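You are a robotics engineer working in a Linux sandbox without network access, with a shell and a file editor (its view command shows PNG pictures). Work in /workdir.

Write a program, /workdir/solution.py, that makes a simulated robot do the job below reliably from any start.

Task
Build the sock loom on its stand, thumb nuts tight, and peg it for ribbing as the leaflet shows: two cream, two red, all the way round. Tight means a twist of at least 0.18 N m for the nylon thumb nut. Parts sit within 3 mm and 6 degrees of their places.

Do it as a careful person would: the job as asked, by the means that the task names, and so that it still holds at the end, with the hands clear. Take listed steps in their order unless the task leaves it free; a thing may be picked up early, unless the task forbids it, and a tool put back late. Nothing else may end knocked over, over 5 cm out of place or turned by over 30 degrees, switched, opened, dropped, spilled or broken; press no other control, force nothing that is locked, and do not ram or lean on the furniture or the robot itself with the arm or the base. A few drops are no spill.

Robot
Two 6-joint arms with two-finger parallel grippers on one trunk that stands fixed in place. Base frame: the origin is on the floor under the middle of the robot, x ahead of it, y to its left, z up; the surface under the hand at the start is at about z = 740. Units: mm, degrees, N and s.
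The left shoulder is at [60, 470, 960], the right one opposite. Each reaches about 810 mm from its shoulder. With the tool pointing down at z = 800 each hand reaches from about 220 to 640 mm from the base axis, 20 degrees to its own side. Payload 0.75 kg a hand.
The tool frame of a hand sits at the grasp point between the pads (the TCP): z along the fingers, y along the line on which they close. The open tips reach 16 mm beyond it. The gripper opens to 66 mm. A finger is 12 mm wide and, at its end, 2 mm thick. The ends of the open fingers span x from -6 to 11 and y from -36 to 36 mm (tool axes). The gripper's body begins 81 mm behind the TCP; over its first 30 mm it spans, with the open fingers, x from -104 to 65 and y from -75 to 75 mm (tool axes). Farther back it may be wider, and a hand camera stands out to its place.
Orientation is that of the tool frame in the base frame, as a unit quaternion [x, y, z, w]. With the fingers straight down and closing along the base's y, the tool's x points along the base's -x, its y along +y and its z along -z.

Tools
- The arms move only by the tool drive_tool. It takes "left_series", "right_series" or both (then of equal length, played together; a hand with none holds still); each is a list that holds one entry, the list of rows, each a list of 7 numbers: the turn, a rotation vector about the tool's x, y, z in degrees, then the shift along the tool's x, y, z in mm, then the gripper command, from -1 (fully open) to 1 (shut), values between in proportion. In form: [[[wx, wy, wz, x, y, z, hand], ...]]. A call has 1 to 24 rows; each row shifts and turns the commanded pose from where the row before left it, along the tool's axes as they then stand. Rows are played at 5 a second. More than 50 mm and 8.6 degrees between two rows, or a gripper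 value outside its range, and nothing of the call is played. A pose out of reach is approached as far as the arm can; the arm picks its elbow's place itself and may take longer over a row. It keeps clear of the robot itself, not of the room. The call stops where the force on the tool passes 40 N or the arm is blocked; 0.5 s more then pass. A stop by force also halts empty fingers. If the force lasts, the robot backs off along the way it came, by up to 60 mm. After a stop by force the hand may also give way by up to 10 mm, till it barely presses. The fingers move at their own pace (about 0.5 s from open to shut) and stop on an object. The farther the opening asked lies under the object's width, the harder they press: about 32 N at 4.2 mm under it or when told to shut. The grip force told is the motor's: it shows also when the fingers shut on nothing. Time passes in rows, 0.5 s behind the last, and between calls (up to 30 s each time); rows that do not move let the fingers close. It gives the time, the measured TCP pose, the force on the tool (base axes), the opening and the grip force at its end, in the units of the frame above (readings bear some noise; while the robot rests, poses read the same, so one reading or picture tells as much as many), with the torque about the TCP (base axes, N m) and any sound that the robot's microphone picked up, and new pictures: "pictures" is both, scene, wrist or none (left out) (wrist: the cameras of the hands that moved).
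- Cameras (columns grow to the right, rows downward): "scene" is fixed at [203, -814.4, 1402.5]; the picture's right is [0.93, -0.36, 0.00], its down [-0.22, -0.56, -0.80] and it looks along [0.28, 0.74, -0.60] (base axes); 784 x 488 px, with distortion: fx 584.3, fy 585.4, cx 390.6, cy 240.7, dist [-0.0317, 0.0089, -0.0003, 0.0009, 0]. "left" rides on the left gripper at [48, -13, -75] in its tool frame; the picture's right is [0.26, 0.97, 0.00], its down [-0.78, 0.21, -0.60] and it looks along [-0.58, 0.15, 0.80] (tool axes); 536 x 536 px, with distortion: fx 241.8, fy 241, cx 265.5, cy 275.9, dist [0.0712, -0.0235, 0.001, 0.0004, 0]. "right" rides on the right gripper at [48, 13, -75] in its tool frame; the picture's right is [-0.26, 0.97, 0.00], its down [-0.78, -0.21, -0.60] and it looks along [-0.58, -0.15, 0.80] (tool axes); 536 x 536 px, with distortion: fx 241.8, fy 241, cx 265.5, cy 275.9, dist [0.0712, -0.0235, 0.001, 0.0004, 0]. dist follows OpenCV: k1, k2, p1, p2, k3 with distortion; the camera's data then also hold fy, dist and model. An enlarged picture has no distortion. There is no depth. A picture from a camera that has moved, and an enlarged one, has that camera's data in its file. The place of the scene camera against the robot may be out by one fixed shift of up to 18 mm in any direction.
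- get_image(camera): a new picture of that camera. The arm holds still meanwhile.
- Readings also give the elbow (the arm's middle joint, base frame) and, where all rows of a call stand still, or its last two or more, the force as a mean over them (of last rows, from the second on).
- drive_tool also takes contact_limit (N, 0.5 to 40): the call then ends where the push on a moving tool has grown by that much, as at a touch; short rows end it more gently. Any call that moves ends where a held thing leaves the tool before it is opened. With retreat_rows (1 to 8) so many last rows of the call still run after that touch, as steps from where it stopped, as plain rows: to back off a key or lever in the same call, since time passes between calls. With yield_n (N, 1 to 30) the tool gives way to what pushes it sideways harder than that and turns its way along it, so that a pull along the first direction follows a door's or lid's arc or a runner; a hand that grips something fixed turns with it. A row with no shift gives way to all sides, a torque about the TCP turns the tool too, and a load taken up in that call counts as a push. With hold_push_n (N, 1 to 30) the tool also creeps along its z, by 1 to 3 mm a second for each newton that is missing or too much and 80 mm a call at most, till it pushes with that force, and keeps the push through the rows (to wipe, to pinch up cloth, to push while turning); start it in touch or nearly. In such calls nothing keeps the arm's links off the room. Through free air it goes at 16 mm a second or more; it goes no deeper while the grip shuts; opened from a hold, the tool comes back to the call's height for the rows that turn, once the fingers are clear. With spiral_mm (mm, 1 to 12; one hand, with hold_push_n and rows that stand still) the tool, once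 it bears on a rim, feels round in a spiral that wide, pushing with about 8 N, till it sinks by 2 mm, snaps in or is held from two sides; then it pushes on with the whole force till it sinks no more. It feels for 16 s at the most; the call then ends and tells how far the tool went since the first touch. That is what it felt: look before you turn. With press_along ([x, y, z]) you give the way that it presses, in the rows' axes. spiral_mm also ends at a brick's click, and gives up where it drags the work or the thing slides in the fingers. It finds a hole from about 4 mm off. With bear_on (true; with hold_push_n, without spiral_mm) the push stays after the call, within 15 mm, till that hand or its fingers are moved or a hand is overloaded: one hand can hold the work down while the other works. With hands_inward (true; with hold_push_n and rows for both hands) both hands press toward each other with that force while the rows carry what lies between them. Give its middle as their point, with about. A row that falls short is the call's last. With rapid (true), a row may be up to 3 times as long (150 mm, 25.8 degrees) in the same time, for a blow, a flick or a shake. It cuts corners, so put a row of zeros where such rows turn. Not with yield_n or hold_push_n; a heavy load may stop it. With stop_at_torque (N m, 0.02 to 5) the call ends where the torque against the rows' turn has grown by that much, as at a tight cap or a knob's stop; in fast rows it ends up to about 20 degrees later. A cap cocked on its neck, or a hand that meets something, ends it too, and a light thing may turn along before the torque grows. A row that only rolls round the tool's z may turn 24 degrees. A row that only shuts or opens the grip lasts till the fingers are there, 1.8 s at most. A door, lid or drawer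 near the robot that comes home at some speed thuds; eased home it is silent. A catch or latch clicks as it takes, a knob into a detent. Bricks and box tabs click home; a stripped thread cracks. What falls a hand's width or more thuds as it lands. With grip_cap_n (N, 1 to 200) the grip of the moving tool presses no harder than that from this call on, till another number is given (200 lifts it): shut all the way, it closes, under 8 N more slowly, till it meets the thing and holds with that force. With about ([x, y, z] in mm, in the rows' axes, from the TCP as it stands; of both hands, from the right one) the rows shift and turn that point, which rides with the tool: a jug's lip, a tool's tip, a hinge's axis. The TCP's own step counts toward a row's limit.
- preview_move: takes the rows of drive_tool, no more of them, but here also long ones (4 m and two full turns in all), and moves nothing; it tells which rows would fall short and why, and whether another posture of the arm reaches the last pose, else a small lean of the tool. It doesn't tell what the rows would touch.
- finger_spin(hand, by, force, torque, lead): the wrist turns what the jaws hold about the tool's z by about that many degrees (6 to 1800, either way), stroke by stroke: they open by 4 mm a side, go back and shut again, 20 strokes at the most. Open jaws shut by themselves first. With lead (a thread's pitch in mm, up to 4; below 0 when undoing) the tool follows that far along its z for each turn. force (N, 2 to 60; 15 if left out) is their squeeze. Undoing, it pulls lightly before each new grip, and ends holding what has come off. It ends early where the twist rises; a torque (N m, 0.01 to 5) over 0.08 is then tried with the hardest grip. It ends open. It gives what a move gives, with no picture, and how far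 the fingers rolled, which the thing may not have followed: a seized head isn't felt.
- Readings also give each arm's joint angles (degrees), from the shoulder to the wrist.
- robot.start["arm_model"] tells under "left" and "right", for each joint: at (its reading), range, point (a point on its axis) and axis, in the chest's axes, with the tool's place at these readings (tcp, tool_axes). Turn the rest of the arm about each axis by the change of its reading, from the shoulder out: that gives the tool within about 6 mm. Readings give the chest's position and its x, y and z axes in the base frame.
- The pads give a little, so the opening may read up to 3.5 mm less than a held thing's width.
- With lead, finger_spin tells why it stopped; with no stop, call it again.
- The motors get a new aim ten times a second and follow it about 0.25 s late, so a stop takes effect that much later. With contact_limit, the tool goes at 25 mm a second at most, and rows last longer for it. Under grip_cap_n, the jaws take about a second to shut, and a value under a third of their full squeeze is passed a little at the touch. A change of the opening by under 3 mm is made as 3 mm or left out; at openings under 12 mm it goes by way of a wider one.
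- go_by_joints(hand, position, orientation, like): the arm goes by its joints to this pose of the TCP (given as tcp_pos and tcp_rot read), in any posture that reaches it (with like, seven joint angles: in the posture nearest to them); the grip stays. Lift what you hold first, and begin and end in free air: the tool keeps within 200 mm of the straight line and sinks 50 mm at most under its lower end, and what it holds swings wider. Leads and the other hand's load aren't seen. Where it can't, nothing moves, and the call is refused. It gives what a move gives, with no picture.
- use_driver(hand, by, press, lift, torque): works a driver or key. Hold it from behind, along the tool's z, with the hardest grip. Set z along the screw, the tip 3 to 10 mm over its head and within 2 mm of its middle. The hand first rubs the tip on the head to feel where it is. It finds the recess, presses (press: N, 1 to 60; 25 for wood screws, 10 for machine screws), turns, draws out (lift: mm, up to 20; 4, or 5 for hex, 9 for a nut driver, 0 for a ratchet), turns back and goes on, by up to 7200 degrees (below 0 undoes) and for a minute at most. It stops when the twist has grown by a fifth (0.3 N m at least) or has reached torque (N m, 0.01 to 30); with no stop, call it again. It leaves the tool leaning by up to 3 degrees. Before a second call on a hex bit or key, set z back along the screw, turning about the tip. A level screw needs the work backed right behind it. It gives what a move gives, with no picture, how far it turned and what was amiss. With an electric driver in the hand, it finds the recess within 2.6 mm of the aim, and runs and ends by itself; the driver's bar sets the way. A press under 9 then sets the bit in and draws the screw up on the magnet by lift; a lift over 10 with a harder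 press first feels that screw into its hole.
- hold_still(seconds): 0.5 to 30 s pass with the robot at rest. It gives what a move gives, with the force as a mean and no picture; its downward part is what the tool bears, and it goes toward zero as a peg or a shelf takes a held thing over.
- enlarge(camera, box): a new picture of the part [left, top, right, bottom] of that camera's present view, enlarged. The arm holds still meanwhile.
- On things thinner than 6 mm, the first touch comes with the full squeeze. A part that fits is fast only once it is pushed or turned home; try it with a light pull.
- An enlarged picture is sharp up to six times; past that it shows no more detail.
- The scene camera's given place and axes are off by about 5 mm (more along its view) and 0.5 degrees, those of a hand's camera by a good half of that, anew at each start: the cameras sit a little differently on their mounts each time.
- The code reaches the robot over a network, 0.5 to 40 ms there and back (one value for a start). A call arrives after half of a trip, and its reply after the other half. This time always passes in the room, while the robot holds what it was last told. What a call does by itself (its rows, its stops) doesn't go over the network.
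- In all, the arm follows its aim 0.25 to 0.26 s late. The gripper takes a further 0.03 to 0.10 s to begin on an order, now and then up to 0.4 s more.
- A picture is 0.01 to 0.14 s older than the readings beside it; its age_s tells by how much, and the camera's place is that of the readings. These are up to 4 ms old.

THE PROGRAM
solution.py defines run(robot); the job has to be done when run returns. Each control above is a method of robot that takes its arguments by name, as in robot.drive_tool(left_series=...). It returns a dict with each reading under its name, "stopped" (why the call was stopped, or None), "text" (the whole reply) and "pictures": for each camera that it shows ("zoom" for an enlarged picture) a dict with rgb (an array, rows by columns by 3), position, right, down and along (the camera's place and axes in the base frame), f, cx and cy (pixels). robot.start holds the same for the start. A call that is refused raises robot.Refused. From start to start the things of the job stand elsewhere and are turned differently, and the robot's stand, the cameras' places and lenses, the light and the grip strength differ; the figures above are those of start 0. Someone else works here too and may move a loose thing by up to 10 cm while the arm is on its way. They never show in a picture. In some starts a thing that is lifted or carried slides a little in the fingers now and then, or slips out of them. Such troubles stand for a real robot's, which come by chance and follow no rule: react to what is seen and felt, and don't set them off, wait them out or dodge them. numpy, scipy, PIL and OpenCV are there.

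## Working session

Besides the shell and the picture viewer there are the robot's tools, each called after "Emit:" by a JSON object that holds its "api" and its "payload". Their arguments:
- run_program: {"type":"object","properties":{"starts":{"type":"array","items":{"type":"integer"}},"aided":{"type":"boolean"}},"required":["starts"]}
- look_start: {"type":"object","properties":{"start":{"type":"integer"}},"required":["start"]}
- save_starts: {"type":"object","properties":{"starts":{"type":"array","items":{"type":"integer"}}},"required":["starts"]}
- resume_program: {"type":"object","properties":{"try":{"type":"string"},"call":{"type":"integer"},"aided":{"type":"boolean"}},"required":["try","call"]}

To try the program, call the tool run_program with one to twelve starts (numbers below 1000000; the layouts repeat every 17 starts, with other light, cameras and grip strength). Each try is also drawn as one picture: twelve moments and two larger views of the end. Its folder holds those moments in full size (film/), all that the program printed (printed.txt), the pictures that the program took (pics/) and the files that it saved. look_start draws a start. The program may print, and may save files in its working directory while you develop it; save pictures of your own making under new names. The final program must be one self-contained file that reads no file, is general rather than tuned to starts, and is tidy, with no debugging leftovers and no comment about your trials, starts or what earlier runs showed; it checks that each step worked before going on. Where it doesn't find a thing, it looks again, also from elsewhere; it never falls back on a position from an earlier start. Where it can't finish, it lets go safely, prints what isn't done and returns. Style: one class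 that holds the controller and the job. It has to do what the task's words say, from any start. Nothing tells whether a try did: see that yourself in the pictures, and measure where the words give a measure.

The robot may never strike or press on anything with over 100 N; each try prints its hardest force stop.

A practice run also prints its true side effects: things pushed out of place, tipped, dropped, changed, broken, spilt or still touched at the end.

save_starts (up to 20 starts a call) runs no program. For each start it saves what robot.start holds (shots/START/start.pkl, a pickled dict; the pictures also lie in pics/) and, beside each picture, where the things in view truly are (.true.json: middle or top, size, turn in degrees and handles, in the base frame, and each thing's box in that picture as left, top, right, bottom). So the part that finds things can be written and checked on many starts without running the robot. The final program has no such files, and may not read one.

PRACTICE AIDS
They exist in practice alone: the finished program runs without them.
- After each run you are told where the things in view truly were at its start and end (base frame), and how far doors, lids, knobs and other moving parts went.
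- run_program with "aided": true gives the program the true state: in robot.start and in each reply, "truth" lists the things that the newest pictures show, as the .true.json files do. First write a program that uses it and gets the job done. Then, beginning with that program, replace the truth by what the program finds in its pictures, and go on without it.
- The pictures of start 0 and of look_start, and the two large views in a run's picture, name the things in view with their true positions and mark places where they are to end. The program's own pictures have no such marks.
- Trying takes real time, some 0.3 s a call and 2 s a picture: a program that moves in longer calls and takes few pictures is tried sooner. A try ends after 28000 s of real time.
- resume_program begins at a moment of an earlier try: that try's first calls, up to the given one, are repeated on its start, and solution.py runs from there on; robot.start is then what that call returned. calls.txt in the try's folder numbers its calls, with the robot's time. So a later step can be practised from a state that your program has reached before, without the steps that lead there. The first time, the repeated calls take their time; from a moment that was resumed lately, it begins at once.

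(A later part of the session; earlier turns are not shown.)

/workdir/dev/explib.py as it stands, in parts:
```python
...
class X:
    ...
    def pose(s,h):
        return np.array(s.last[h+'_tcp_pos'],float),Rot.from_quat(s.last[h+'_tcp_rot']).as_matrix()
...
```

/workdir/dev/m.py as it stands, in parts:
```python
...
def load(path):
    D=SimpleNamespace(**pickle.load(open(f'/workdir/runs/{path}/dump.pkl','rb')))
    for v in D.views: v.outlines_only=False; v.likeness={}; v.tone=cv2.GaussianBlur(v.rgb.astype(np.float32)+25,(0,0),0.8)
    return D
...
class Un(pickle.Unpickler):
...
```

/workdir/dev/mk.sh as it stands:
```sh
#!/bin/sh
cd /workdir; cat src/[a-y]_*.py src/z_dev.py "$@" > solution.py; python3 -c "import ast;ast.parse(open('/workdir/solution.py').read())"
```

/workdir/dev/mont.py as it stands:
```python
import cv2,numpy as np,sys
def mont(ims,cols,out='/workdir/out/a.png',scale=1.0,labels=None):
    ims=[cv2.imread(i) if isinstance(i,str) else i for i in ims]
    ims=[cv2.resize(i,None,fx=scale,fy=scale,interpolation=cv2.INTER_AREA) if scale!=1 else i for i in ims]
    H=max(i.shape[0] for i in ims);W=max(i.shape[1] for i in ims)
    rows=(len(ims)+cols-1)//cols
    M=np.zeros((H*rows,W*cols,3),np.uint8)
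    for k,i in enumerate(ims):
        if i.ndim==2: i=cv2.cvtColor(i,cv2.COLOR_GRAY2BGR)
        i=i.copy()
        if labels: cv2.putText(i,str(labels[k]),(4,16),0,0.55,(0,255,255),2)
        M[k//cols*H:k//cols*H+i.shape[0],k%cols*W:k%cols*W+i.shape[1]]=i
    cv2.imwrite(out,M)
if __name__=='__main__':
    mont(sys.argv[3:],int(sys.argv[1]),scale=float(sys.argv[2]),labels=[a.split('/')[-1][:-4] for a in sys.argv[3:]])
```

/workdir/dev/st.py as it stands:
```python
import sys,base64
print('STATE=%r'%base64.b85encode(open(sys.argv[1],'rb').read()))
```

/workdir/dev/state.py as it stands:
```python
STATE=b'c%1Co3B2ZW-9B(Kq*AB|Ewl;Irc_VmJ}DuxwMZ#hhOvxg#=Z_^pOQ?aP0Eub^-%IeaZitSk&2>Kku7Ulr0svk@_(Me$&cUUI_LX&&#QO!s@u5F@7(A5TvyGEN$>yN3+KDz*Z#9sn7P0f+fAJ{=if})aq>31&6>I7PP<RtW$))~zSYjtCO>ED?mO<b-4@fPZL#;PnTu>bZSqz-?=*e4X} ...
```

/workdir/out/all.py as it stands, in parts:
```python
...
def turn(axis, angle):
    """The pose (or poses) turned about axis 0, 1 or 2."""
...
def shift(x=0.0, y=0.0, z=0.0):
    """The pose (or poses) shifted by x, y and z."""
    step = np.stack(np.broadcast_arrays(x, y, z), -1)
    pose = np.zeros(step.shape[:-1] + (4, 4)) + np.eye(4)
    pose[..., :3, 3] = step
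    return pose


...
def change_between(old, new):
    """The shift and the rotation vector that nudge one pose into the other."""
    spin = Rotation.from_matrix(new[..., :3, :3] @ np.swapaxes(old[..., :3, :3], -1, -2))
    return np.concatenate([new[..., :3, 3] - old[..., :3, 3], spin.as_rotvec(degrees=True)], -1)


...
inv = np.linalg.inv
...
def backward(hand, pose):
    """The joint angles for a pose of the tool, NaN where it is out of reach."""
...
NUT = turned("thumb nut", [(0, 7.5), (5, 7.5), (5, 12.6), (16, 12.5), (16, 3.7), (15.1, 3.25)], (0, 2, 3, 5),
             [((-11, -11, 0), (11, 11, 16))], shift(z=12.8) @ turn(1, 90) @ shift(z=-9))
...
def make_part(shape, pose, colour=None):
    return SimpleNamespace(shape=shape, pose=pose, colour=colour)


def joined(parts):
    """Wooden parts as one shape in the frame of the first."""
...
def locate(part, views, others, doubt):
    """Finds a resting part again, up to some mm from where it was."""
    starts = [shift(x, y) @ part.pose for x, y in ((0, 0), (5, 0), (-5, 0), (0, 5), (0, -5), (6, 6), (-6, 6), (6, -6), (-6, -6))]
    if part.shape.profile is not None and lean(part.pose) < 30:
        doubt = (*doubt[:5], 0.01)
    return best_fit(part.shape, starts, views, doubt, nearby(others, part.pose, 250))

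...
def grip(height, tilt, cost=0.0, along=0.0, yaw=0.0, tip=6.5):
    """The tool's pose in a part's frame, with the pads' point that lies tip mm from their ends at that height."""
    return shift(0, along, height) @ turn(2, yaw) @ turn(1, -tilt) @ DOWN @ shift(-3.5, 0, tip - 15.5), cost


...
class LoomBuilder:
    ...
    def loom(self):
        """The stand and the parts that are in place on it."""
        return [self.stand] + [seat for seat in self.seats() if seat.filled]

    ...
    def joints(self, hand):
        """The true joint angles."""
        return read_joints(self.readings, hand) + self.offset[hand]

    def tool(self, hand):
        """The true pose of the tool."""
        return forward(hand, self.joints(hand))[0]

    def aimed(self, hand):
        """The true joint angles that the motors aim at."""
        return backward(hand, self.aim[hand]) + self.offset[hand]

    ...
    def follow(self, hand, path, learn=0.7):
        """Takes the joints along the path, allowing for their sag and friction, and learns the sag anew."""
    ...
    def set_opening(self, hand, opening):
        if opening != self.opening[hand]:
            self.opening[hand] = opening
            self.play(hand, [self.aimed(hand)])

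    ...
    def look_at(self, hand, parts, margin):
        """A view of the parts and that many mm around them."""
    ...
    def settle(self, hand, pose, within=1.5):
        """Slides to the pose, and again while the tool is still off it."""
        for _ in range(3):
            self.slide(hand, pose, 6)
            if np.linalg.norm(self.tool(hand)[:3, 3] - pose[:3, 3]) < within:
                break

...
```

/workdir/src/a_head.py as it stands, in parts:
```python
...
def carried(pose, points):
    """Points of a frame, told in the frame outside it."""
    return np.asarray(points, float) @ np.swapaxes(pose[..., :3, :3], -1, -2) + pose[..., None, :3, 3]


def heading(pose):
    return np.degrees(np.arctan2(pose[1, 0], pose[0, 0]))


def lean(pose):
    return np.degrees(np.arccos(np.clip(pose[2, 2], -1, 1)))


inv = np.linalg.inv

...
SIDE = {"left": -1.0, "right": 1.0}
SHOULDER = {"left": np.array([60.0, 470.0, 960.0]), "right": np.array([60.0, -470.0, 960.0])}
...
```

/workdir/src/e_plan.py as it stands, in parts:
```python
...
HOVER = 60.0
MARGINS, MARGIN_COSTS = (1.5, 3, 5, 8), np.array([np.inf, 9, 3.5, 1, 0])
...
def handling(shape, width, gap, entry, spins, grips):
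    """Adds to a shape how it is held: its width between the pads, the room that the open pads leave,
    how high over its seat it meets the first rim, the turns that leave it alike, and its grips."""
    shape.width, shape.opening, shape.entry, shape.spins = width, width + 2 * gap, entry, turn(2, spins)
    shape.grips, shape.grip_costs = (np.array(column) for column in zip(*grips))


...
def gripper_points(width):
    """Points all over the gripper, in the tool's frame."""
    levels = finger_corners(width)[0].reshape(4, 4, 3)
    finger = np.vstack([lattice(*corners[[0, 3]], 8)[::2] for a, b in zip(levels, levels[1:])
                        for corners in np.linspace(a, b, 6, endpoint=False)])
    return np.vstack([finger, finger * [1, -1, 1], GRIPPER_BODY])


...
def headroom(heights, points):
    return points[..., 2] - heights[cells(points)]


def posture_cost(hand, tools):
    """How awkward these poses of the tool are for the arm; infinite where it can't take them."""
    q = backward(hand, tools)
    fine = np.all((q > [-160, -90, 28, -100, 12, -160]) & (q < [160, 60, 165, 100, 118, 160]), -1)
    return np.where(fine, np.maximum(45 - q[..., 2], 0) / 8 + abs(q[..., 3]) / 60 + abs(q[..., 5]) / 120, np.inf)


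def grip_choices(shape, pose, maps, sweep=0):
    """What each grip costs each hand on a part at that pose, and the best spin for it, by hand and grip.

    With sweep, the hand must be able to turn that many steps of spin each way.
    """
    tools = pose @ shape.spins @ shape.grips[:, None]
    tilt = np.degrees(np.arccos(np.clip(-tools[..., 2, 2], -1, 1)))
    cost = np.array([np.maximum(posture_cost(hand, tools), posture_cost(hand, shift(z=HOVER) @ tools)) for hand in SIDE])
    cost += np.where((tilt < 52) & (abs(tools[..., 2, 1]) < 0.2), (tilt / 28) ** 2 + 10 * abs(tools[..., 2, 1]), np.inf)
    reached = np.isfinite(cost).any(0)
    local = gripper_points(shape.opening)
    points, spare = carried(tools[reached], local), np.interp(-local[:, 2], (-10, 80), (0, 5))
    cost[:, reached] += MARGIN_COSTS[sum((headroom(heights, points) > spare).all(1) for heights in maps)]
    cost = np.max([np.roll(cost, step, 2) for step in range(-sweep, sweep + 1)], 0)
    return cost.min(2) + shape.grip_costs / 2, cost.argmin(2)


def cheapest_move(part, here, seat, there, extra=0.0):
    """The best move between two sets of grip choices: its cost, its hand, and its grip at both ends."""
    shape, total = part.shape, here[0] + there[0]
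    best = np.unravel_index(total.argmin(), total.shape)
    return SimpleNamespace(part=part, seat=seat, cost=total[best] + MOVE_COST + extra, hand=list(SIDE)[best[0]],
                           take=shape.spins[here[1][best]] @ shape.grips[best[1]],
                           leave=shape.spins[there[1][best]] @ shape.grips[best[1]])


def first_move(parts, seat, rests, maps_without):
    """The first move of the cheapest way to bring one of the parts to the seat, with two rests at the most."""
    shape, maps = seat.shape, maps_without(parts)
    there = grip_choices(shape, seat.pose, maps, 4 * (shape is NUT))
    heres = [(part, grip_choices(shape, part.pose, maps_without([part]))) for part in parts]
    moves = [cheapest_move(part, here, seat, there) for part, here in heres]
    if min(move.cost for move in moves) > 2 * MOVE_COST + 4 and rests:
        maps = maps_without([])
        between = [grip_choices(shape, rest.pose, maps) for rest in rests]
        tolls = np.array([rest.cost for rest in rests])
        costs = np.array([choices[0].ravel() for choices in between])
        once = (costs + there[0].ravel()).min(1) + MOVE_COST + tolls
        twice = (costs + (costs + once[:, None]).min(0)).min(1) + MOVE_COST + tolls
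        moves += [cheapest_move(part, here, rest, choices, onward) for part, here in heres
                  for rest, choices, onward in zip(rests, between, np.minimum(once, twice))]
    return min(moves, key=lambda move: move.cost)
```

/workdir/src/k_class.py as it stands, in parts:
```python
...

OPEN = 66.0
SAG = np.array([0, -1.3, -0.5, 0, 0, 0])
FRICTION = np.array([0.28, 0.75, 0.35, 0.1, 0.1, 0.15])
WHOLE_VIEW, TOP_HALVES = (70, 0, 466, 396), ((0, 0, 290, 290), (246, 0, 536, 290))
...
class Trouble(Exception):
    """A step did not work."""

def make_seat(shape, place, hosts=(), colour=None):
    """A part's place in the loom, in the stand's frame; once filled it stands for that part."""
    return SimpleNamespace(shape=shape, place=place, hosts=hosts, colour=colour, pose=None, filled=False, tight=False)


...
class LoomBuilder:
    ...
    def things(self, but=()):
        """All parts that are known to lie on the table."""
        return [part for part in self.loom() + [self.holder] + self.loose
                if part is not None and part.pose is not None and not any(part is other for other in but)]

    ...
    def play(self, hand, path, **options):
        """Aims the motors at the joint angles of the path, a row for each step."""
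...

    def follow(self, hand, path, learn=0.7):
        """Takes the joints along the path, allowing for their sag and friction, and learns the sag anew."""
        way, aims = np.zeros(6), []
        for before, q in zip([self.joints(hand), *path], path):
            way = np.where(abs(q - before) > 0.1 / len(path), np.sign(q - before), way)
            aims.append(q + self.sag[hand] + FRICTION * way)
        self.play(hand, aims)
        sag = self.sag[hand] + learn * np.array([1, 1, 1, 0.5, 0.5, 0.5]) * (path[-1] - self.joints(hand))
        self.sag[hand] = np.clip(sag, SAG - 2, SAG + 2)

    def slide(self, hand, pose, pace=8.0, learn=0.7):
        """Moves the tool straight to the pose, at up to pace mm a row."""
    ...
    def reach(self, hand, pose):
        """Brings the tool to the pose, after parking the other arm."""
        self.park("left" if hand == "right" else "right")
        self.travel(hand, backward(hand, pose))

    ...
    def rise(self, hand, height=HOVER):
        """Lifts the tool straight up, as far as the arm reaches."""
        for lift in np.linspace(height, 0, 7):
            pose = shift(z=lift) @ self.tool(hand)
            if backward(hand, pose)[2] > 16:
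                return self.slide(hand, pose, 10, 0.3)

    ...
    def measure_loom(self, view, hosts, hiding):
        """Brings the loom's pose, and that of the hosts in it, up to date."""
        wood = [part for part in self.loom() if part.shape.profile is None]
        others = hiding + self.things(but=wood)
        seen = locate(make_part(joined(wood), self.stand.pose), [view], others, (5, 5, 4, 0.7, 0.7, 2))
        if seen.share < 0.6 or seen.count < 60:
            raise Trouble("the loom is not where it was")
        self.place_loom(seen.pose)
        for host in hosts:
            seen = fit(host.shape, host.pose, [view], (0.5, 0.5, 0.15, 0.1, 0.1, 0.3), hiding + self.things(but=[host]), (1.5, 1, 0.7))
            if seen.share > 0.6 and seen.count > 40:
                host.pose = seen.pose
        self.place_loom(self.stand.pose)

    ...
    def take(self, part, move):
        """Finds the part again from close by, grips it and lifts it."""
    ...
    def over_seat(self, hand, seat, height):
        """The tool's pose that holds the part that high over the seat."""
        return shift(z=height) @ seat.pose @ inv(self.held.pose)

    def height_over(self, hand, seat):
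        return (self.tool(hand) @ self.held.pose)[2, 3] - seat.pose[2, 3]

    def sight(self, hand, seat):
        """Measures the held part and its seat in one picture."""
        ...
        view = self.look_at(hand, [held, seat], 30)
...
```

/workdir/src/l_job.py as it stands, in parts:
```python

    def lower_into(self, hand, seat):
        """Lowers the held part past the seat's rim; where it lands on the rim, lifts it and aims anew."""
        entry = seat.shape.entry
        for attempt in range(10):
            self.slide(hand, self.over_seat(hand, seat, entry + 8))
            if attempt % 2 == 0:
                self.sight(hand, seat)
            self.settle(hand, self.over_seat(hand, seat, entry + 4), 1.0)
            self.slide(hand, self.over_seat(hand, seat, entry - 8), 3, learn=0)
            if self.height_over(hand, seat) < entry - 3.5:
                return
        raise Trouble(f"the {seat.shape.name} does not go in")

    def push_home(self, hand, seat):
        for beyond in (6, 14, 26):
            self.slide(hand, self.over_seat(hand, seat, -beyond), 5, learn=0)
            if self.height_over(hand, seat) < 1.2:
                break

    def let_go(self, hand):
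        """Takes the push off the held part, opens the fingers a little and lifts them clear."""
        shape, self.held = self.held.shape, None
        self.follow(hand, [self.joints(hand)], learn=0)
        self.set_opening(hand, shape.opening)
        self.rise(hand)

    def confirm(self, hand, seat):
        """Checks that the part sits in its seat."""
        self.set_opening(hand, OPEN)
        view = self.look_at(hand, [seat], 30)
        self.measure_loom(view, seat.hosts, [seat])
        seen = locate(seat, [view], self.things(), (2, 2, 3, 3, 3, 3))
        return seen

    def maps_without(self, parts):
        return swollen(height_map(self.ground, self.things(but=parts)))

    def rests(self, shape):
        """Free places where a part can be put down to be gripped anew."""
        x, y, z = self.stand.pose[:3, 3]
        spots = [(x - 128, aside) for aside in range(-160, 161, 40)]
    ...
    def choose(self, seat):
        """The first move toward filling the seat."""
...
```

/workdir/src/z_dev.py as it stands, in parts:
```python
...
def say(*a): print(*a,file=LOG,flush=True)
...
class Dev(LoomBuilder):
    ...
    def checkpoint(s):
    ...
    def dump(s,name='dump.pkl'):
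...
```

```bash
cd /workdir; grep -v -e CHECK -e 'fit loom' -e 'fit cross' -e back runs/018_start3/log.txt | cut -c1-140 | tail -60
```

```text
200 relieved off [-0.7 -0.2  7.4  0.4 -0.1] q6 8.5 lag -0.37 F [ 6. -9.  1.] T [0.37, 0.05, 0.08] 23.0 []
201 turn0 off [-0.3  0.4  7.6  0.1 -0.8] q6 -39.0 lag -0.56 F [ 3. -5. -3.] T [-0.09, 0.01, 0.14] 23.0 []
202 turn0 off [ 0.3 -0.4  7.5 -0.1 -1.4] q6 -86.7 lag -0.22 F [-7.  6.  5.] T [0.15, -0.04, 0.11] 23.0 []
203 turn0 off [ 0.  -0.9  7.4  0.1 -2.2] q6 -132.9 lag -0.54 F [-7.  5.  4.] T [0.04, -0.09, 0.13] 23.0 []
    fit thumb nut v208 0.93/63 [ 0.08 -0.58 -0.28  0.16  0.43 -0.  ]
SEEN z 7.1624539061203905
212 grip off [ 0.8 -0.3  7.  -1.9  0.3] q6 138.9 lag 0.17 F [ 3. -3. -0.] T [0.09, 0.16, -0.03] 23.2 []
213 turn1 off [-0.3  0.   6.9 -0.7 -0.1] q6 46.4 lag -0.18 F [-8. 10.  2.] T [-0.12, 0.04, 0.12] 23.2 []
214 turn1 off [-0.2 -0.6  7.2  0.5 -0.1] q6 -45.2 lag -0.41 F [ 6. -8. -1.] T [-0.04, 0.37, 0.16] 23.2 []
215 turn1 off [ 0.1 -0.8  6.3  2.1 -0.2] q6 -139.3 lag -0.45 F [ 7. -8. -3.] T [0.22, 0.2, 0.1] 23.2 []
    fit thumb nut v220 0.96/72 [ 0.23 -0.56 -0.38 -0.83  0.17 -0.  ]
SEEN z 5.951589898740963
224 grip off [ 0.1  0.2  6.1 -2.3 -2.6] q6 141.5 lag 0.18 F [ 4. -5.  0.] T [0.2, 0.14, 0.08] 24.4 []
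225 turn2 off [ 0.9 -0.5  5.3 -0.9 -0.9] q6 47.8 lag -0.26 F [-6.  6.  2.] T [-0.06, -0.03, 0.11] 24.1 []
226 turn2 off [ 0.9 -0.9  4.9  0.8  0.5] q6 -44.3 lag -0.26 F [ 9. -9.  1.] T [0.02, 0.28, 0.11] 23.2 []
227 turn2 off [ 0.4 -0.4  5.3  2.4  2.3] q6 -137.2 lag -0.02 F [ 4. -6.  0.] T [0.09, 0.14, 0.12] 23.1 []
    fit thumb nut v232 0.99/75 [ 0.21 -0.39 -0.94 -1.16  1.03 -0.  ]
SEEN z 4.352552942102307
235 grip off [ 0.2  0.2  4.6 -3.7 -3.7] q6 143.0 lag 0.29 F [ 1. -0.  1.] T [-0.19, -0.03, 0.12] 24.4 []
236 turn3 off [-0.9 -0.5  4.2 -1.3 -1.1] q6 48.3 lag -0.46 F [-7.  6.  3.] T [0.03, -0.05, 0.05] 23.1 []
237 turn3 off [0.8 0.5 4.2 1.1 1.1] q6 -44.7 lag -0.39 F [-3.  5.  2.] T [-0.08, 0.23, 0.19] 23.0 []
238 turn3 off [ 1.8 -1.3  4.2  4.   3.1] q6 -136.2 lag -0.37 F [ 8. -9. -3.] T [-0.13, 0.2, 0.16] 23.0 []
    fit thumb nut v243 0.93/69 [ 0.05 -0.43 -0.38 -1.   -0.67 -0.  ]
SEEN z 3.860269879330531
247 grip off [ 1.  -0.7  4.7  0.4 -2.5] q6 142.6 lag -0.16 F [  8. -12.   1.] T [0.15, 0.17, 0.08] 24.2 []
248 turn4 off [ 0.6  0.4  4.3  0.2 -0.8] q6 46.1 lag -0.09 F [-10.  10.   5.] T [0.01, -0.11, 0.11] 23.4 []
249 turn4 off [ 1.1  0.8  4.  -0.3  1. ] q6 -46.8 lag -0.02 F [-9. 11.  4.] T [0.03, -0.41, 0.19] 23.4 []
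250 turn4 off [ 2.  -0.   3.6 -0.6  2.2] q6 -136.9 lag -0.58 F [ 7. -8. -0.] T [-0.13, 0.09, 0.16] 23.2 []
    fit thumb nut v255 0.95/72 [ 0.03 -0.44 -0.59 -1.01  0.42 -0.  ]
SEEN z 2.9826225776188267
258 grip off [ 0.6  0.2  3.2 -2.1 -3.1] q6 142.0 lag 0.77 F [  9. -10.  -0.] T [0.1, 0.13, -0.07] 24.2 []
259 turn5 off [-0.   0.8  3.  -0.9 -1.2] q6 48.8 lag -0.16 F [-4.  6.  3.] T [0.08, 0.08, 0.04] 23.7 []
260 turn5 off [ 0.2 -0.   2.6  0.6  0.7] q6 -45.3 lag -0.38 F [-6.  9.  3.] T [-0.23, 0.04, 0.17] 23.2 []
261 turn5 off [ 0.1 -0.9  2.8  2.7  3. ] q6 -138.3 lag 0.06 F [ 9. -9.  1.] T [-0.12, 0.03, 0.16] 23.2 []
    fit thumb nut v266 0.89/71 [ 0.17 -0.42 -0.19 -1.11  0.77  0.  ]
SEEN z 2.6048942177339995
269 grip off [ 0.6  0.9  2.3 -3.4 -3.3] q6 143.3 lag 0.67 F [ 4. -6. -0.] T [0.19, 0.14, -0.09] 24.4 []
270 turn6 off [ 0.3 -0.1  1.6 -1.3 -1.2] q6 48.2 lag -0.16 F [-8.  9.  2.] T [-0.17, -0.14, 0.09] 23.2 []
271 turn6 off [0.7 0.2 1.9 1.1 1.1] q6 -45.1 lag -0.18 F [-3.  4.  4.] T [-0.02, 0.3, 0.17] 23.2 []
272 turn6 off [ 1.4 -1.   1.8  3.6  2.9] q6 -136.3 lag -0.16 F [  9. -10.  -2.] T [0.01, 0.22, 0.13] 23.2 []
    fit thumb nut v277 0.90/72 [ 0.45 -0.35  0.03 -1.11  1.15 -0.  ]
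SEEN z 1.8145453799427287
279 grip off [ 1.2  0.1  1.9 -5.3 -3.6] q6 144.5 lag 0.71 F [ 8. -6.  0.] T [0.11, 0.12, -0.07] 24.5 []
280 turn7 off [ 0.8  0.2  1.9 -1.9 -1.5] q6 48.8 lag -0.22 F [-8.  8.  2.] T [-0.19, -0.15, 0.06] 23.2 []
281 turn7 off [1.1 0.1 1.9 1.7 1.1] q6 -44.3 lag -0.06 F [-6.  8.  4.] T [-0.06, 0.08, 0.09] 23.1 []
282 turn7 off [2.8 0.2 2.  4.9 3. ] q6 -135.0 lag 0.02 F [ 8. -7. -3.] T [-0.52, 0.01, 0.17] 23.2 []
    fit thumb nut v287 0.95/76 [ 0.41 -0.48 -0.49 -0.84  0.75 -0.  ]
SEEN z 1.5023861592180765
289 grip off [ 1.3 -0.3  1.  -4.6 -2.6] q6 144.4 lag 0.06 F [-2.  3.  1.] T [0.07, 0.11, 0.07] 24.4 []
290 turn8 off [-0.5  0.5  0.6 -1.5 -0.9] q6 47.4 lag -0.31 F [-8.  8.  4.] T [0.02, 0.0, 0.06] 23.2 []
291 turn8 off [ 1.1  2.2 -0.1  1.6  1.3] q6 -44.0 lag -1.33 F [-8.  9.  6.] T [-0.01, -0.12, 0.7] 23.2 []
```

```bash
cd /workdir; cat > dev/x4.py <<'E'
def run(robot):
    b=Dev(robot,STATE); h='left'; seat=b.steps[2][2]
    Dev.slide=LoomBuilder.slide
    def st(tag):
        e=change_between(seat.pose,b.tool(h)@b.held.pose); say(b.robot.n,tag,'off',e[:5].round(1),'q6',round(b.joints(h)[5],1),'lag',round((b.aimed(h)-b.joints(h))[5],2),'F',np.round(b.readings[h+'_wrist_force']),'T',b.readings[h+'_torque'],b.readings[h+'_width'],[l for l in b.readings['text'].split('\n') if not l.startswith(('left_','right_','chest','time','truth','left joints','right joints'))])
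    G=turn(2,-48)@grip(10.5,0)[0]; b.held.pose=inv(G); seat.pose=shift(*seat.pose[:3,3])
    def P(a,z): return shift(z=z)@seat.pose@turn(2,a)@G
    try:
        b.set_opening(h,35); b.settle(h,P(140,1),1); b.set_opening(h,0); st('grip'); a=140
        for e in [100,60,40,30,20,10,0,-10,-20,-30,-40,-60,-80,-110,-140]:
            b.follow(h,backward(h,P(np.linspace(a,e,7)[1:],0)),learn=0); a=e; st('turn')
            if e in (60,0,-40,-140): b.look_at(h,[seat],5)
    except Exception: say(traceback.format_exc())
    finally: b.dump()
E
python3 dev/st.py runs/018_start3/ck289.pkl > dev/state.py; dev/mk.sh dev/state.py dev/x4.py
```

```text
(no output)
```

Emit:
{"api": "resume_program", "payload": {"try": "018_start3", "call": 289}}

```text
start 3: the program ran to its end; ended at 494 s after 23 calls; force stops 0; side effects: lm nut0 is still touched; picture: runs/019_start3/film.png
truly, at the start (base frame, mm): loom cross bar middle [345.0, 227.0, 768.0], turned -130.0 degrees; loom cross bar middle [595.0, 258.0, 768.0], turned -178.0 degrees; loom rail middle [491.0, -257.0, 759.0], turned 88.0 degrees; loom rail middle [575.0, -255.0, 759.0], turned -90.0 degrees; knit peg middle [472.0, -417.0, 775.0], turned 164.0 degrees; knit peg middle [528.0, -273.0, 775.0], turned 1.0 degrees; purl peg middle [390.0, -438.0, 766.0], turned 152.0 degrees; purl peg middle [524.0, -400.0, 775.0], turned -163.0 degrees; knit peg middle [529.0, -367.0, 775.0], turned -110.0 degrees; knit peg middle [382.0, -136.0, 775.0], turned 101.0 degrees; purl peg middle [434.0, -345.0, 781.0], turned -77.0 degrees; purl peg middle [634.0, -251.0, 766.0], turned -94.0 degrees; knit peg middle [368.0, -213.0, 775.0], turned -69.0 degrees; knit peg middle [635.0, -296.0, 766.0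], turned -36.0 degrees; purl peg middle [367.0, -330.0, 775.0], turned -29.0 degrees; purl peg middle [608.0, -147.0, 775.0], turned 125.0 degrees
truly, at the end (base frame, mm): loom cross bar middle [449.0, 85.0, 787.0], turned 86.0 degrees; loom cross bar middle [439.0, -54.0, 786.0], turned -94.0 degrees; loom rail middle [480.0, 13.0, 787.0], turned -94.0 degrees; loom rail middle [408.0, 18.0, 787.0], turned 86.0 degrees; knit peg middle [472.0, -417.0, 775.0], turned 164.0 degrees; purl peg middle [390.0, -438.0, 766.0], turned 152.0 degrees; purl peg middle [524.0, -400.0, 775.0], turned -163.0 degrees; knit peg middle [529.0, -367.0, 775.0], turned -110.0 degrees; knit peg middle [382.0, -136.0, 775.0], turned 101.0 degrees; purl peg middle [634.0, -251.0, 766.0], turned -94.0 degrees; knit peg middle [368.0, -213.0, 775.0], turned -69.0 degrees; knit peg middle [635.0, -296.0, 766.0], turned -36.0 degrees; purl peg middle [367.0, -330.0, 775.0], turned -29.0 degrees; purl peg middle [608.0, -147.0, 775.0], turned 125.0 degrees; nylon thumb nut middle [413.0, 94.0, 805.0], turned -33.0 degrees; nylon thumb nut middle [670.0, 424.0, 748.0], turned -103.0 degrees
```

```bash
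cd /workdir; cut -c1-170 runs/019_start3/log.txt | tail -60
```

```text
294 grip off [ 0.3  0.7  0.   0.3 -0.2] q6 140.0 lag 0.11 F [ 5. -6.  0.] T [-0.12, -0.04, 0.06] 23.9 []
295 turn off [ 0.2  0.3 -0.2  0.2  0. ] q6 100.4 lag -0.36 F [-6.  6.  2.] T [0.04, 0.11, 0.14] 23.2 []
296 turn off [ 0.1  0.5 -0.3  0.2 -0. ] q6 60.3 lag -0.3 F [-8.  9.  0.] T [-0.04, -0.12, 0.07] 23.2 []
298 turn off [ 0.1  0.2 -0.3  0.1  0. ] q6 40.2 lag -0.1 F [-2.  3.  2.] T [0.31, 0.07, 0.14] 23.2 []
299 turn off [ 0.7  0.3  0.3  0.1 -0. ] q6 30.4 lag -0.21 F [ 4. -4. -5.] T [0.17, 0.19, 0.15] 23.2 []
300 turn off [0.2 0.8 0.3 0.1 0.1] q6 20.6 lag -0.38 F [ 2. -2.  0.] T [-0.07, -0.08, 0.15] 23.2 []
301 turn off [ 0.3  1.  -0.4  0.2 -0.2] q6 10.5 lag -0.15 F [-7.  8.  1.] T [-0.12, -0.24, 0.14] 23.2 []
302 turn off [ 0.8  1.2 -0.5  0.1  0.1] q6 0.9 lag -0.52 F [-7.  7.  2.] T [-0.01, 0.03, 0.28] 23.2 []
304 turn off [ 0.6  1.4 -0.4  0.2  0.2] q6 -9.2 lag -0.35 F [ 2. -3.  1.] T [-0.03, -0.14, 0.3] 23.2 []
305 turn off [ 0.5  1.3 -0.3  0.2  0.2] q6 -19.0 lag -0.51 F [ 2. -3.  0.] T [-0.06, -0.14, 0.37] 23.1 []
306 turn off [0.5 1.4 0.1 0.1 0.2] q6 -28.6 lag -0.84 F [ 3. -3. -0.] T [-0.03, -0.11, 0.43] 23.2 []
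307 turn off [ 0.7  1.2 -0.3 -0.   0.1] q6 -38.3 lag -1.05 F [ 5. -6. -0.] T [-0.07, -0.2, 0.56] 23.2 []
309 turn off [0.9 1.  0.3 0.  0.1] q6 -58.2 lag -1.11 F [ 0. -1.  0.] T [-0.11, -0.01, 0.59] 24.4 []
310 turn off [-0.5 -0.9 -0.  -0.3 -0.1] q6 -78.9 lag -0.34 F [  8. -10.   0.] T [0.06, 0.12, 0.29] 24.5 []
311 turn off [-1.4 -0.4  0.2 -0.   0.4] q6 -108.2 lag -1.02 F [ 5. -8. -0.] T [0.11, -0.02, 0.44] 24.1 []
STOP 312 the left arm stopped: stopped in row 6 (left hand): the held thing left the tool; the commanded pose is now the measured one
Traceback (most recent call last):
  File "solution.py", line 1205, in run
    b.follow(h,backward(h,P(np.linspace(a,e,7)[1:],0)),learn=0); a=e; st('turn')
    ~~~~~~~~^^^^^^^^^^^^^^^^^^^^^^^^^^^^^^^^^^^^^^^^^^^^^^^^^^^
  File "solution.py", line 831, in follow
    self.play(hand, aims)
    ~~~~~~~~~^^^^^^^^^^^^
  File "solution.py", line 1179, in play
    try: super().play(hand,path,**o)
         ~~~~~~~~~~~~^^^^^^^^^^^^^^^
  File "solution.py", line 823, in play
    raise Trouble(f"the {hand} arm stopped: {self.readings['stopped']}")
<run_path>.Trouble: the left arm stopped: stopped in row 6 (left hand): the held thing left the tool; the commanded pose is now the measured one
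```

```bash
cd /workdir; python3 - <<'E'
s=open('src/e_plan.py').read()
i=s.index('def grip_choices'); j=s.index('def cheapest_move')
s=s[:i]+'''def grip_costs(shape, pose, maps):
    """What it costs to hold a part at that pose, by hand, grip and spin."""
    tools = pose @ shape.spins @ shape.grips[:, None]
    tilt = np.degrees(np.arccos(np.clip(-tools[..., 2, 2], -1, 1)))
    cost = np.array([np.maximum(posture_cost(hand, tools), posture_cost(hand, shift(z=HOVER) @ tools)) for hand in SIDE])
    cost += np.where((tilt < 52) & (abs(tools[..., 2, 1]) < 0.2), (tilt / 28) ** 2 + 10 * abs(tools[..., 2, 1]), np.inf)
    reached = np.isfinite(cost).any(0)
    local = gripper_points(shape.opening)
    points, spare = carried(tools[reached], local), np.interp(-local[:, 2], (-10, 80), (0, 5))
    cost[:, reached] += MARGIN_COSTS[sum((headroom(heights, points) > spare).all(1) for heights in maps)]
    return cost + shape.grip_costs[:, None] / 2


def grip_choices(shape, pose, maps, stroke=0):
    """The least cost and the best spin by hand and grip, such that the part can be turned by stroke steps of spin."""
    cost = grip_costs(shape, pose, maps)
    cost = np.max([np.roll(cost, step, 2) for step in range(stroke + 1)], 0)
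    return cost.min(2), cost.argmin(2)


def stroke_lengths(cost):
    """By how many degrees a nut can be turned clockwise from each spin of each grip."""
    free = np.array([np.roll(np.isfinite(cost), step, -1) for step in range(29)])
    return 10 * (np.logical_and.accumulate(free).sum(0) - 1)


'''+s[j:]
s=s.replace("4 * (shape is NUT)","6 * (shape is NUT and seat.hosts is not None)")
open('src/e_plan.py','w').write(s)

s=open('src/k_class.py').read()
s=s.replace('''    def follow(self, hand, path, learn=0.7):''','''    def follow(self, hand, path, learn=0.7, **options):''').replace("self.play(hand, aims)\n","self.play(hand, aims, **options)\n")
s=s.replace('''        seen = locate(make_part(joined(wood), self.stand.pose), [view], others, (5, 5, 4, 0.7, 0.7, 2))''',
'''        seen = locate(make_part(joined(wood), levelled(self.stand.pose)), [view], others, (5, 5, 4, 0.5, 0.5, 2))''')
s=s.replace('''                raise Trouble(f"the {hand} arm stopped: {self.readings['stopped']}")''','''                raise Stop(self.readings["stopped"])''')
s=s.replace('''def make_seat(''','''class Stop(Trouble):
    """A move was cut short."""


def make_seat(''')
open('src/k_class.py','w').write(s)
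s=open('src/a_head.py').read()
s=s.replace('''inv = np.linalg.inv''','''def levelled(pose):
    return shift(*pose[:3, 3]) @ turn(2, heading(pose))


inv = np.linalg.inv''')
open('src/a_head.py','w').write(s)

s=open('src/l_job.py').read()
i=s.index('    def lower_into'); j=s.index('    def maps_without')
s=s[:i]+'''    def lower_into(self, hand, seat):
        """Lowers the held part past the seat's rim; where it lands on the rim, lifts it and aims anew."""
        entry = seat.shape.entry
        for attempt in range(10):
            self.slide(hand, self.over_seat(hand, seat, entry + 8))
            if attempt % 2 == 0:
                self.sight(hand, seat)
            self.settle(hand, self.over_seat(hand, seat, entry + 4), 1.0)
            self.slide(hand, self.over_seat(hand, seat, entry - 6), 3, learn=0)
            if self.height_over(hand, seat) < entry - 3 or seat.shape is NUT:
                return
        raise Trouble(f"the {seat.shape.name} does not go in")

    def push_home(self, hand, seat):
        for beyond in (4, 9, 16):
            self.slide(hand, self.over_seat(hand, seat, -beyond), 5, learn=0)
            if self.height_over(hand, seat) < 1.2:
                break

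    def let_go(self, hand):
        """Takes the push off the held part, opens the fingers a little and lifts them clear."""
        shape, self.held = self.held.shape, None
        self.follow(hand, [self.joints(hand)], learn=0)
        self.set_opening(hand, shape.opening)
        self.rise(hand)

    def stroke(self, hand, tool, axis, angle, step, sink=0.0, **options):
        """Swings the tool from its pose clockwise about an upright axis, sink mm too low; tells if the twist stopped it."""
        angles = np.linspace(0, angle, 2 + int(abs(angle) / step))[1:]
        poses = shift(*axis[:2], -sink - PITCH * np.maximum(angles, 0) / 360) @ turn(2, -angles) @ shift(*-axis[:2]) @ tool
        try:
            self.follow(hand, backward(hand, poses), learn=0.5 * (angle < 0), **options)
        except Stop as stop:
            if "torque" not in str(stop):
                raise
            return True
        return False

    def tighten(self, seat):
        """Runs a nut down its stud, stroke by stroke, till it twice holds against the twist."""
        nut = make_part(NUT, levelled(seat.pose))
        cost = grip_costs(NUT, nut.pose, self.maps_without([seat]))
        lengths = stroke_lengths(cost)
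        best = np.unravel_index((lengths - 6 * np.minimum(cost, 99)).argmax(), cost.shape)
        hand, hold, length = list(SIDE)[best[0]], NUT.spins[best[2]] @ NUT.grips[best[1]], lengths[best]
        say('TIGHTEN', hand, best, length)
        if length < 30:
            raise Trouble("there is no room to turn a nut")
        self.opening[hand] = NUT.opening
        self.reach(hand, shift(z=HOVER) @ nut.pose @ hold)
        self.slide(hand, shift(z=20) @ nut.pose @ hold)
        turned, seen_at, stops = 0, -360, 0
        while stops < 2:
            if turned > 10 * 360:
                raise Trouble("a nut does not get tight")
            if turned - seen_at > 250:
                seen = locate(nut, [self.look_at(hand, [nut], 10)], self.things(but=[seat]), (3, 3, 3, 0.3, 0.3, 0))
                if seen.share < 0.6:
                    raise Trouble("a nut is not on its stud")
                nut.pose, seen_at = shift(*(seen.pose - nut.pose)[:3, 3]) @ nut.pose, turned
            self.settle(hand, nut.pose @ hold)
            self.set_opening(hand, 0)
            start = self.tool(hand)
            stopped = self.stroke(hand, start, nut.pose[:3, 3], length, 3 if stops else 7, 1, stop_at_torque=TWIST)
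            angle = -heading(self.tool(hand) @ inv(start)) % 360
            angle -= 360 * (angle > length + 30)
            say(self.robot.n, 'stroke', round(angle), stopped, 'z', round(nut.pose[2, 3] - self.stand.pose[2, 3] - 48, 1), self.readings[hand + '_torque'], self.readings[hand + '_width'], self.readings[hand + '_wrist_force'])
            stops, turned = (stops + 1) * stopped, turned + max(angle, 30)
            nut.pose = shift(z=-PITCH * angle / 360) @ nut.pose
            self.follow(hand, [self.joints(hand)], learn=0)
            self.set_opening(hand, NUT.opening)
            if stops < 2:
                self.stroke(hand, self.tool(hand), nut.pose[:3, 3], -angle, 7.5)
        self.rise(hand)
        seat.pose = nut.pose
        return hand

    def confirm(self, hand, seat):
        """Checks that the part sits in its seat."""
        self.set_opening(hand, OPEN)
        view = self.look_at(hand, [seat], 30)
        self.measure_loom(view, seat.hosts, [seat])
        seen = locate(seat, [view], self.things(but=[seat]), (2, 2, 3, 3, 3, 3))
        return seen

'''+s[j:]
open('src/l_job.py','w').write(s)
s=open('src/k_class.py').read()
s=s.replace("OPEN = 66.0\n","OPEN = 66.0\nPITCH, TWIST = 1.0, 0.25\n")
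open('src/k_class.py','w').write(s)
E
cat > dev/x5.py <<'E'
def bring(b,seat):
    m=b.choose(seat); part=m.part; h=m.hand
    say('MOVE',part.shape.name,part.pose[:3,3],'->',m.seat.pose[:3,3],h,round(m.cost,1),'grip',m.take[:3,3],'tilt',round(180-lean(m.take)))
    b.take(part,m); b.reach(h,b.over_seat(h,seat,HOVER)); b.sight(h,seat); return h
def run(robot):
    b=Dev(robot,STATE); Dev.slide=LoomBuilder.slide
    try:
        for k in (1,3):
            seat=b.steps[2][k]
            if k==3:
                b.rests=lambda s:[]
            h=bring(b,seat); vars(b).pop('rests',0); b.lower_into(h,seat); say('height',b.height_over(h,seat),change_between(seat.pose,b.tool(h)@b.held.pose))
            b.stroke(h,b.tool(h),seat.pose[:3,3],60,6,3); say('height',b.height_over(h,seat)); b.let_go(h)
            seat.pose=shift(z=7.5)@seat.pose; seat.filled=True
            if k==3: SIDE_=dict(SIDE); SHOULDER_=SHOULDER['right'].copy(); gc=globals()['grip_costs']; globals()['grip_costs']=lambda *a: gc(*a)+np.array([0,np.inf])[:,None,None]
            h=b.tighten(seat)
            r=b.confirm(h,seat); b.checkpoint()
    except Exception: say(traceback.format_exc())
    finally: b.dump()
E
python3 dev/st.py runs/015_start3/ck179.pkl > dev/state.py; dev/mk.sh dev/state.py dev/x5.py
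```

```text
(no output)
```

Emit:
{"api": "resume_program", "payload": {"try": "015_start3", "call": 179}}

```text
start 3: the program crashed; ended at 509 s after 144 calls; force stops 0; side effects: lm nut3 is still touched; picture: runs/020_start3/film.png
truly, at the start (base frame, mm): loom cross bar middle [345.0, 227.0, 768.0], turned -130.0 degrees; loom cross bar middle [595.0, 258.0, 768.0], turned -178.0 degrees; loom rail middle [491.0, -257.0, 759.0], turned 88.0 degrees; loom rail middle [575.0, -255.0, 759.0], turned -90.0 degrees; knit peg middle [472.0, -417.0, 775.0], turned 164.0 degrees; knit peg middle [528.0, -273.0, 775.0], turned 1.0 degrees; purl peg middle [390.0, -438.0, 766.0], turned 152.0 degrees; purl peg middle [524.0, -400.0, 775.0], turned -163.0 degrees; knit peg middle [529.0, -367.0, 775.0], turned -110.0 degrees; knit peg middle [382.0, -136.0, 775.0], turned 101.0 degrees; purl peg middle [434.0, -345.0, 781.0], turned -77.0 degrees; purl peg middle [634.0, -251.0, 766.0], turned -94.0 degrees; knit peg middle [368.0, -213.0, 775.0], turned -69.0 degrees; knit peg middle [635.0, -296.0, 766.0], turned -36.0 degrees; purl peg middle [367.0, -330.0, 775.0], turned -29.0 degrees; purl peg middle [608.0, -147.0, 775.0], turned 125.0 degrees
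truly, at the end (base frame, mm): loom cross bar middle [433.0, 90.0, 786.0], turned 90.0 degrees; loom cross bar middle [433.0, -50.0, 786.0], turned -90.0 degrees; loom rail middle [469.0, 19.0, 787.0], turned -90.0 degrees; loom rail middle [398.0, 19.0, 787.0], turned 90.0 degrees; knit peg middle [472.0, -417.0, 775.0], turned 164.0 degrees; purl peg middle [390.0, -438.0, 766.0], turned 152.0 degrees; purl peg middle [524.0, -400.0, 775.0], turned -163.0 degrees; knit peg middle [529.0, -367.0, 775.0], turned -110.0 degrees; knit peg middle [382.0, -136.0, 775.0], turned 101.0 degrees; purl peg middle [634.0, -251.0, 766.0], turned -94.0 degrees; knit peg middle [368.0, -213.0, 775.0], turned -69.0 degrees; knit peg middle [635.0, -296.0, 766.0], turned -36.0 degrees; purl peg middle [367.0, -330.0, 775.0], turned -29.0 degrees; purl peg middle [608.0, -147.0, 775.0], turned 125.0 degrees; nylon thumb nut middle [300.0, 365.0, 757.0], turned 46.0 degrees; nylon thumb nut middle [670.0, 424.0, 748.0], turned -103.0 degrees
solution.py:451: RuntimeWarning: invalid value encountered in cast
  index = (np.clip(points[..., :2], low, high - 1) - low + 0.5).astype(int)
Traceback (most recent call last):
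  File "solution.py", line 1282, in run
    finally: b.dump()
             ~~~~~~^^
  File "solution.py", line 1262, in dump
    open(name,'wb').write(zlib.compress(pdump(s.state()|dict(log=s.robot.log,views=s.views,trace=s.trace,fits=FITS,readings={k:v for k,v in s.readings.items() if k!='pictures'})),1))
                                        ~~~~~^^^^^^^^^^^^^^^^^^^^^^^^^^^^^^^^^^^^^^^^^^^^^^^^^^^^^^^^^^^^^^^^^^^^^^^^^^^^^^^^^^^^^^^^^^^^^^^^^^^^^^^^^^^^^^^^^^^^^^^^^^^^^^^^^^^^^
  File "solution.py", line 1227, in pdump
    f=io.BytesIO(); Pk(f).dump(o); return f.getvalue()
                    ~~~~~~~~~~^^^
AttributeError: Can't get local object 'run.<locals>.<lambda>'
```

```bash
cd /workdir; cut -c1-150 runs/020_start3/log.txt | tail -90
```

```text
MOVE thumb nut [587.63 415.3  751.1 ] -> [468.55 -55.25 797.97] left 12.4 grip [-1.47  0.   20.04] tilt 30
    fit thumb nut v182 0.95/81 [-1.1   1.1   2.69 -0.23 -0.03  0.  ]
    fit held thumb nut v189 0.85/62 [ 1.08  0.87  1.51  0.3   0.76 -0.18]
    fit loom v189 0.75/263 [ 1.17  0.77 -0.03 -0.14 -0.42 -0.3 ]
    fit held thumb nut v191 0.89/65 [ 0.03  0.05 -0.22 -0.45 -0.19  0.26]
    fit loom v191 0.79/198 [-0.17 -0.12 -0.6  -0.31 -0.24  0.09]
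height 6.2318272364391305 [ 0.21 -0.1   6.23 -0.19 -0.05 -0.01]
height 6.4075184765627
TIGHTEN right (np.int64(1), np.int64(1), np.int64(13)) 170
    fit thumb nut v203 0.98/81 [-0.23 -1.69 -0.88  0.15  0.04  0.  ]
209 stroke 170 False z 7.2 [0.05, -0.01, 0.17] 23.2 [-12.1, -14.1, 1.4]
217 stroke 170 False z 6.7 [0.1, -0.13, 0.13] 23.7 [-10.7, -14.1, 3.8]
    fit thumb nut v221 0.96/75 [-0.36 -0.22 -0.26  0.15 -0.01  0.  ]
225 stroke 170 False z 6.0 [-0.06, 0.12, 0.08] 24.6 [0.7, -0.6, 5.9]
232 stroke 170 False z 5.5 [-0.15, 0.08, 0.08] 24.8 [-1.7, -4.6, 2.1]
    fit thumb nut v236 1.00/78 [ 0.65 -0.53  0.38  0.14  0.06  0.  ]
240 stroke 170 False z 5.4 [0.15, -0.05, 0.15] 23.9 [-10.1, -13.0, 1.8]
248 stroke 169 False z 4.9 [0.01, -0.3, 0.15] 23.2 [-9.1, -12.7, 2.3]
    fit thumb nut v252 0.96/82 [-0.93  0.49 -0.31  0.07  0.04  0.  ]
256 stroke 169 False z 4.2 [0.12, -0.26, 0.14] 24.4 [-10.0, -12.2, 0.8]
263 stroke 170 False z 3.7 [-0.04, -0.01, 0.13] 24.8 [-7.1, -9.9, 2.2]
    fit thumb nut v267 0.98/81 [-0.24  0.    0.05  0.14 -0.03 -0.  ]
271 stroke 169 False z 3.3 [0.08, -0.14, 0.13] 24.4 [-9.6, -11.7, 2.0]
278 stroke 170 False z 2.8 [0.01, -0.2, 0.12] 23.2 [-10.1, -11.9, 1.5]
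    fit thumb nut v282 1.00/76 [0.79 0.62 0.14 0.15 0.04 0.  ]
286 stroke 170 False z 2.5 [-0.03, -0.05, 0.1] 23.9 [-5.9, -8.6, 2.9]
293 stroke 169 False z 2.0 [0.07, -0.16, 0.12] 24.6 [-8.7, -12.7, 1.7]
    fit thumb nut v297 0.99/80 [-0.41 -0.76 -0.21  0.2   0.04  0.  ]
STOP 301 stopped in row 18 (right hand): the torque grew by the amount asked; the commanded pose is now the measured one
301 stroke 116 True z 1.3 [-0.12, -0.07, -0.44] 23.2 [-2.0, -0.5, 2.0]
STOP 308 stopped in row 11 (right hand): the torque grew by the amount asked; the commanded pose is now the measured one
308 stroke 28 True z 1.0 [-0.04, -0.18, -0.39] 23.2 [-6.4, -4.7, -2.5]
    fit loom v313 0.81/488 [-1.43 -1.07  1.11  0.74 -0.38  0.02]
    fit thumb nut v313 0.97/74 [ 0.94  1.41  1.37 -0.57 -0.38  0.  ]
CHECKPOINT 313
MOVE thumb nut [393.26 366.47 750.55] -> [396.04 -56.47 796.8 ] left inf grip [ 3.29 -1.2  19.5 ] tilt 0
    fit thumb nut v318 0.95/72 [-0.66  1.42  2.36 -0.08 -0.31  0.  ]
Traceback (most recent call last):
  File "solution.py", line 1275, in run
    h=bring(b,seat); vars(b).pop('rests',0); b.lower_into(h,seat); say('height',b.height_over(h,seat),change_between(seat.pose,b.tool(h)@b.held.pose))
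  File "solution.py", line 1267, in bring
    b.take(part,m); b.reach(h,b.over_seat(h,seat,HOVER)); b.sight(h,seat); return h
                    ~~~~~~~^^^^^^^^^^^^^^^^^^^^^^^^^^^^^
  File "solution.py", line 899, in reach
    self.travel(hand, backward(hand, pose))
    ~~~~~~~~~~~^^^^^^^^^^^^^^^^^^^^^^^^^^^^
  File "solution.py", line 875, in travel
    if headroom(heights, carried(forward(hand, np.linspace(*ends, 40))[0], points)).min() > 15:
       ~~~~~~~~^^^^^^^^^^^^^^^^^^^^^^^^^^^^^^^^^^^^^^^^^^^^^^^^^^^^^^^^^^^^^^^^^^^^
  File "solution.py", line 667, in headroom
    return points[..., 2] - heights[cells(points)]
                            ~~~~~~~^^^^^^^^^^^^^^^
IndexError: index -9223372036854775808 is out of bounds for axis 0 with size 1480
```

```bash
cd /workdir; cat >> dev/m.py <<'E'
def builder(path):
    b=LoomBuilder.__new__(LoomBuilder); vars(b).update(Un(io.BytesIO(zlib.decompress(open('/workdir/runs/'+path,'rb').read()))).load()); return b
E
cat > dev/d6.py <<'E'
exec(open('/workdir/dev/m.py').read())
b=builder('020_start3/ck313.pkl'); seat=b.steps[2][3]
print(seat.pose, [p.pose[2,3].round(1) for p in b.loom()])
c=grip_costs(NUT,seat.pose,b.maps_without([]))
print(c[0,:4].round(0))
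T=seat.pose@NUT.spins@NUT.grips[1]
print(posture_cost('left',T).round(0))
P=carried(T,gripper_points(NUT.opening)); hr=headroom(b.maps_without([])[0],P); print(hr.min(1).round(1)); k=hr[30].argmin(); print(P[30,k],gripper_points(NUT.opening)[k])
E
python3 dev/d6.py
```

```text
[[  1.    -0.    -0.01 396.04]
 [  0.     1.    -0.01 -56.47]
 [  0.01   0.01   1.   796.8 ]
 [  0.     0.     0.     1.  ]] [np.float64(750.0), np.float64(769.8), np.float64(767.4), np.float64(778.0), np.float64(778.4), np.float64(797.6)]
[[inf inf inf inf inf inf inf inf inf inf inf inf inf inf inf inf inf inf inf inf inf inf inf inf inf inf inf inf inf inf inf inf inf inf inf inf]
 [inf inf inf inf inf inf inf inf inf inf inf inf inf inf inf inf inf inf inf inf inf inf inf inf inf inf inf  3.  5. 10. inf inf inf inf inf inf]
 [inf inf inf inf inf inf inf inf inf inf inf inf inf inf inf inf inf inf inf inf inf inf inf inf inf  6.  3.  3.  5.  5. 10. inf inf inf inf inf]
 [inf inf inf inf inf inf inf inf inf inf inf inf inf inf inf inf inf inf inf inf inf inf inf inf 13.  8.  8.  5.  8.  7. inf inf inf inf inf inf]]
[inf inf inf inf inf inf inf inf inf inf inf inf inf inf inf inf inf inf inf inf inf inf inf inf inf inf inf  1.  0.  0.  0.  0.  0.  1. inf inf]
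[-1.1 -1.1 -1.1 -1.  -1.  -0.9 -0.9  2.8  2.8  2.8  2.7  2.7  2.1 -1.1 -1.1 -1.1 -1.1 -1.1 -1.1 -1.  -1.  -0.9 -0.7 -0.7  1.8  2.9  2.9  2.9  2.8  2.8 -0.6 -0.6 -0.6
 -0.6 -1.1 -1.1]
[409.24 -44.42 799.79] [ 9.2 17.5 15.5]
```

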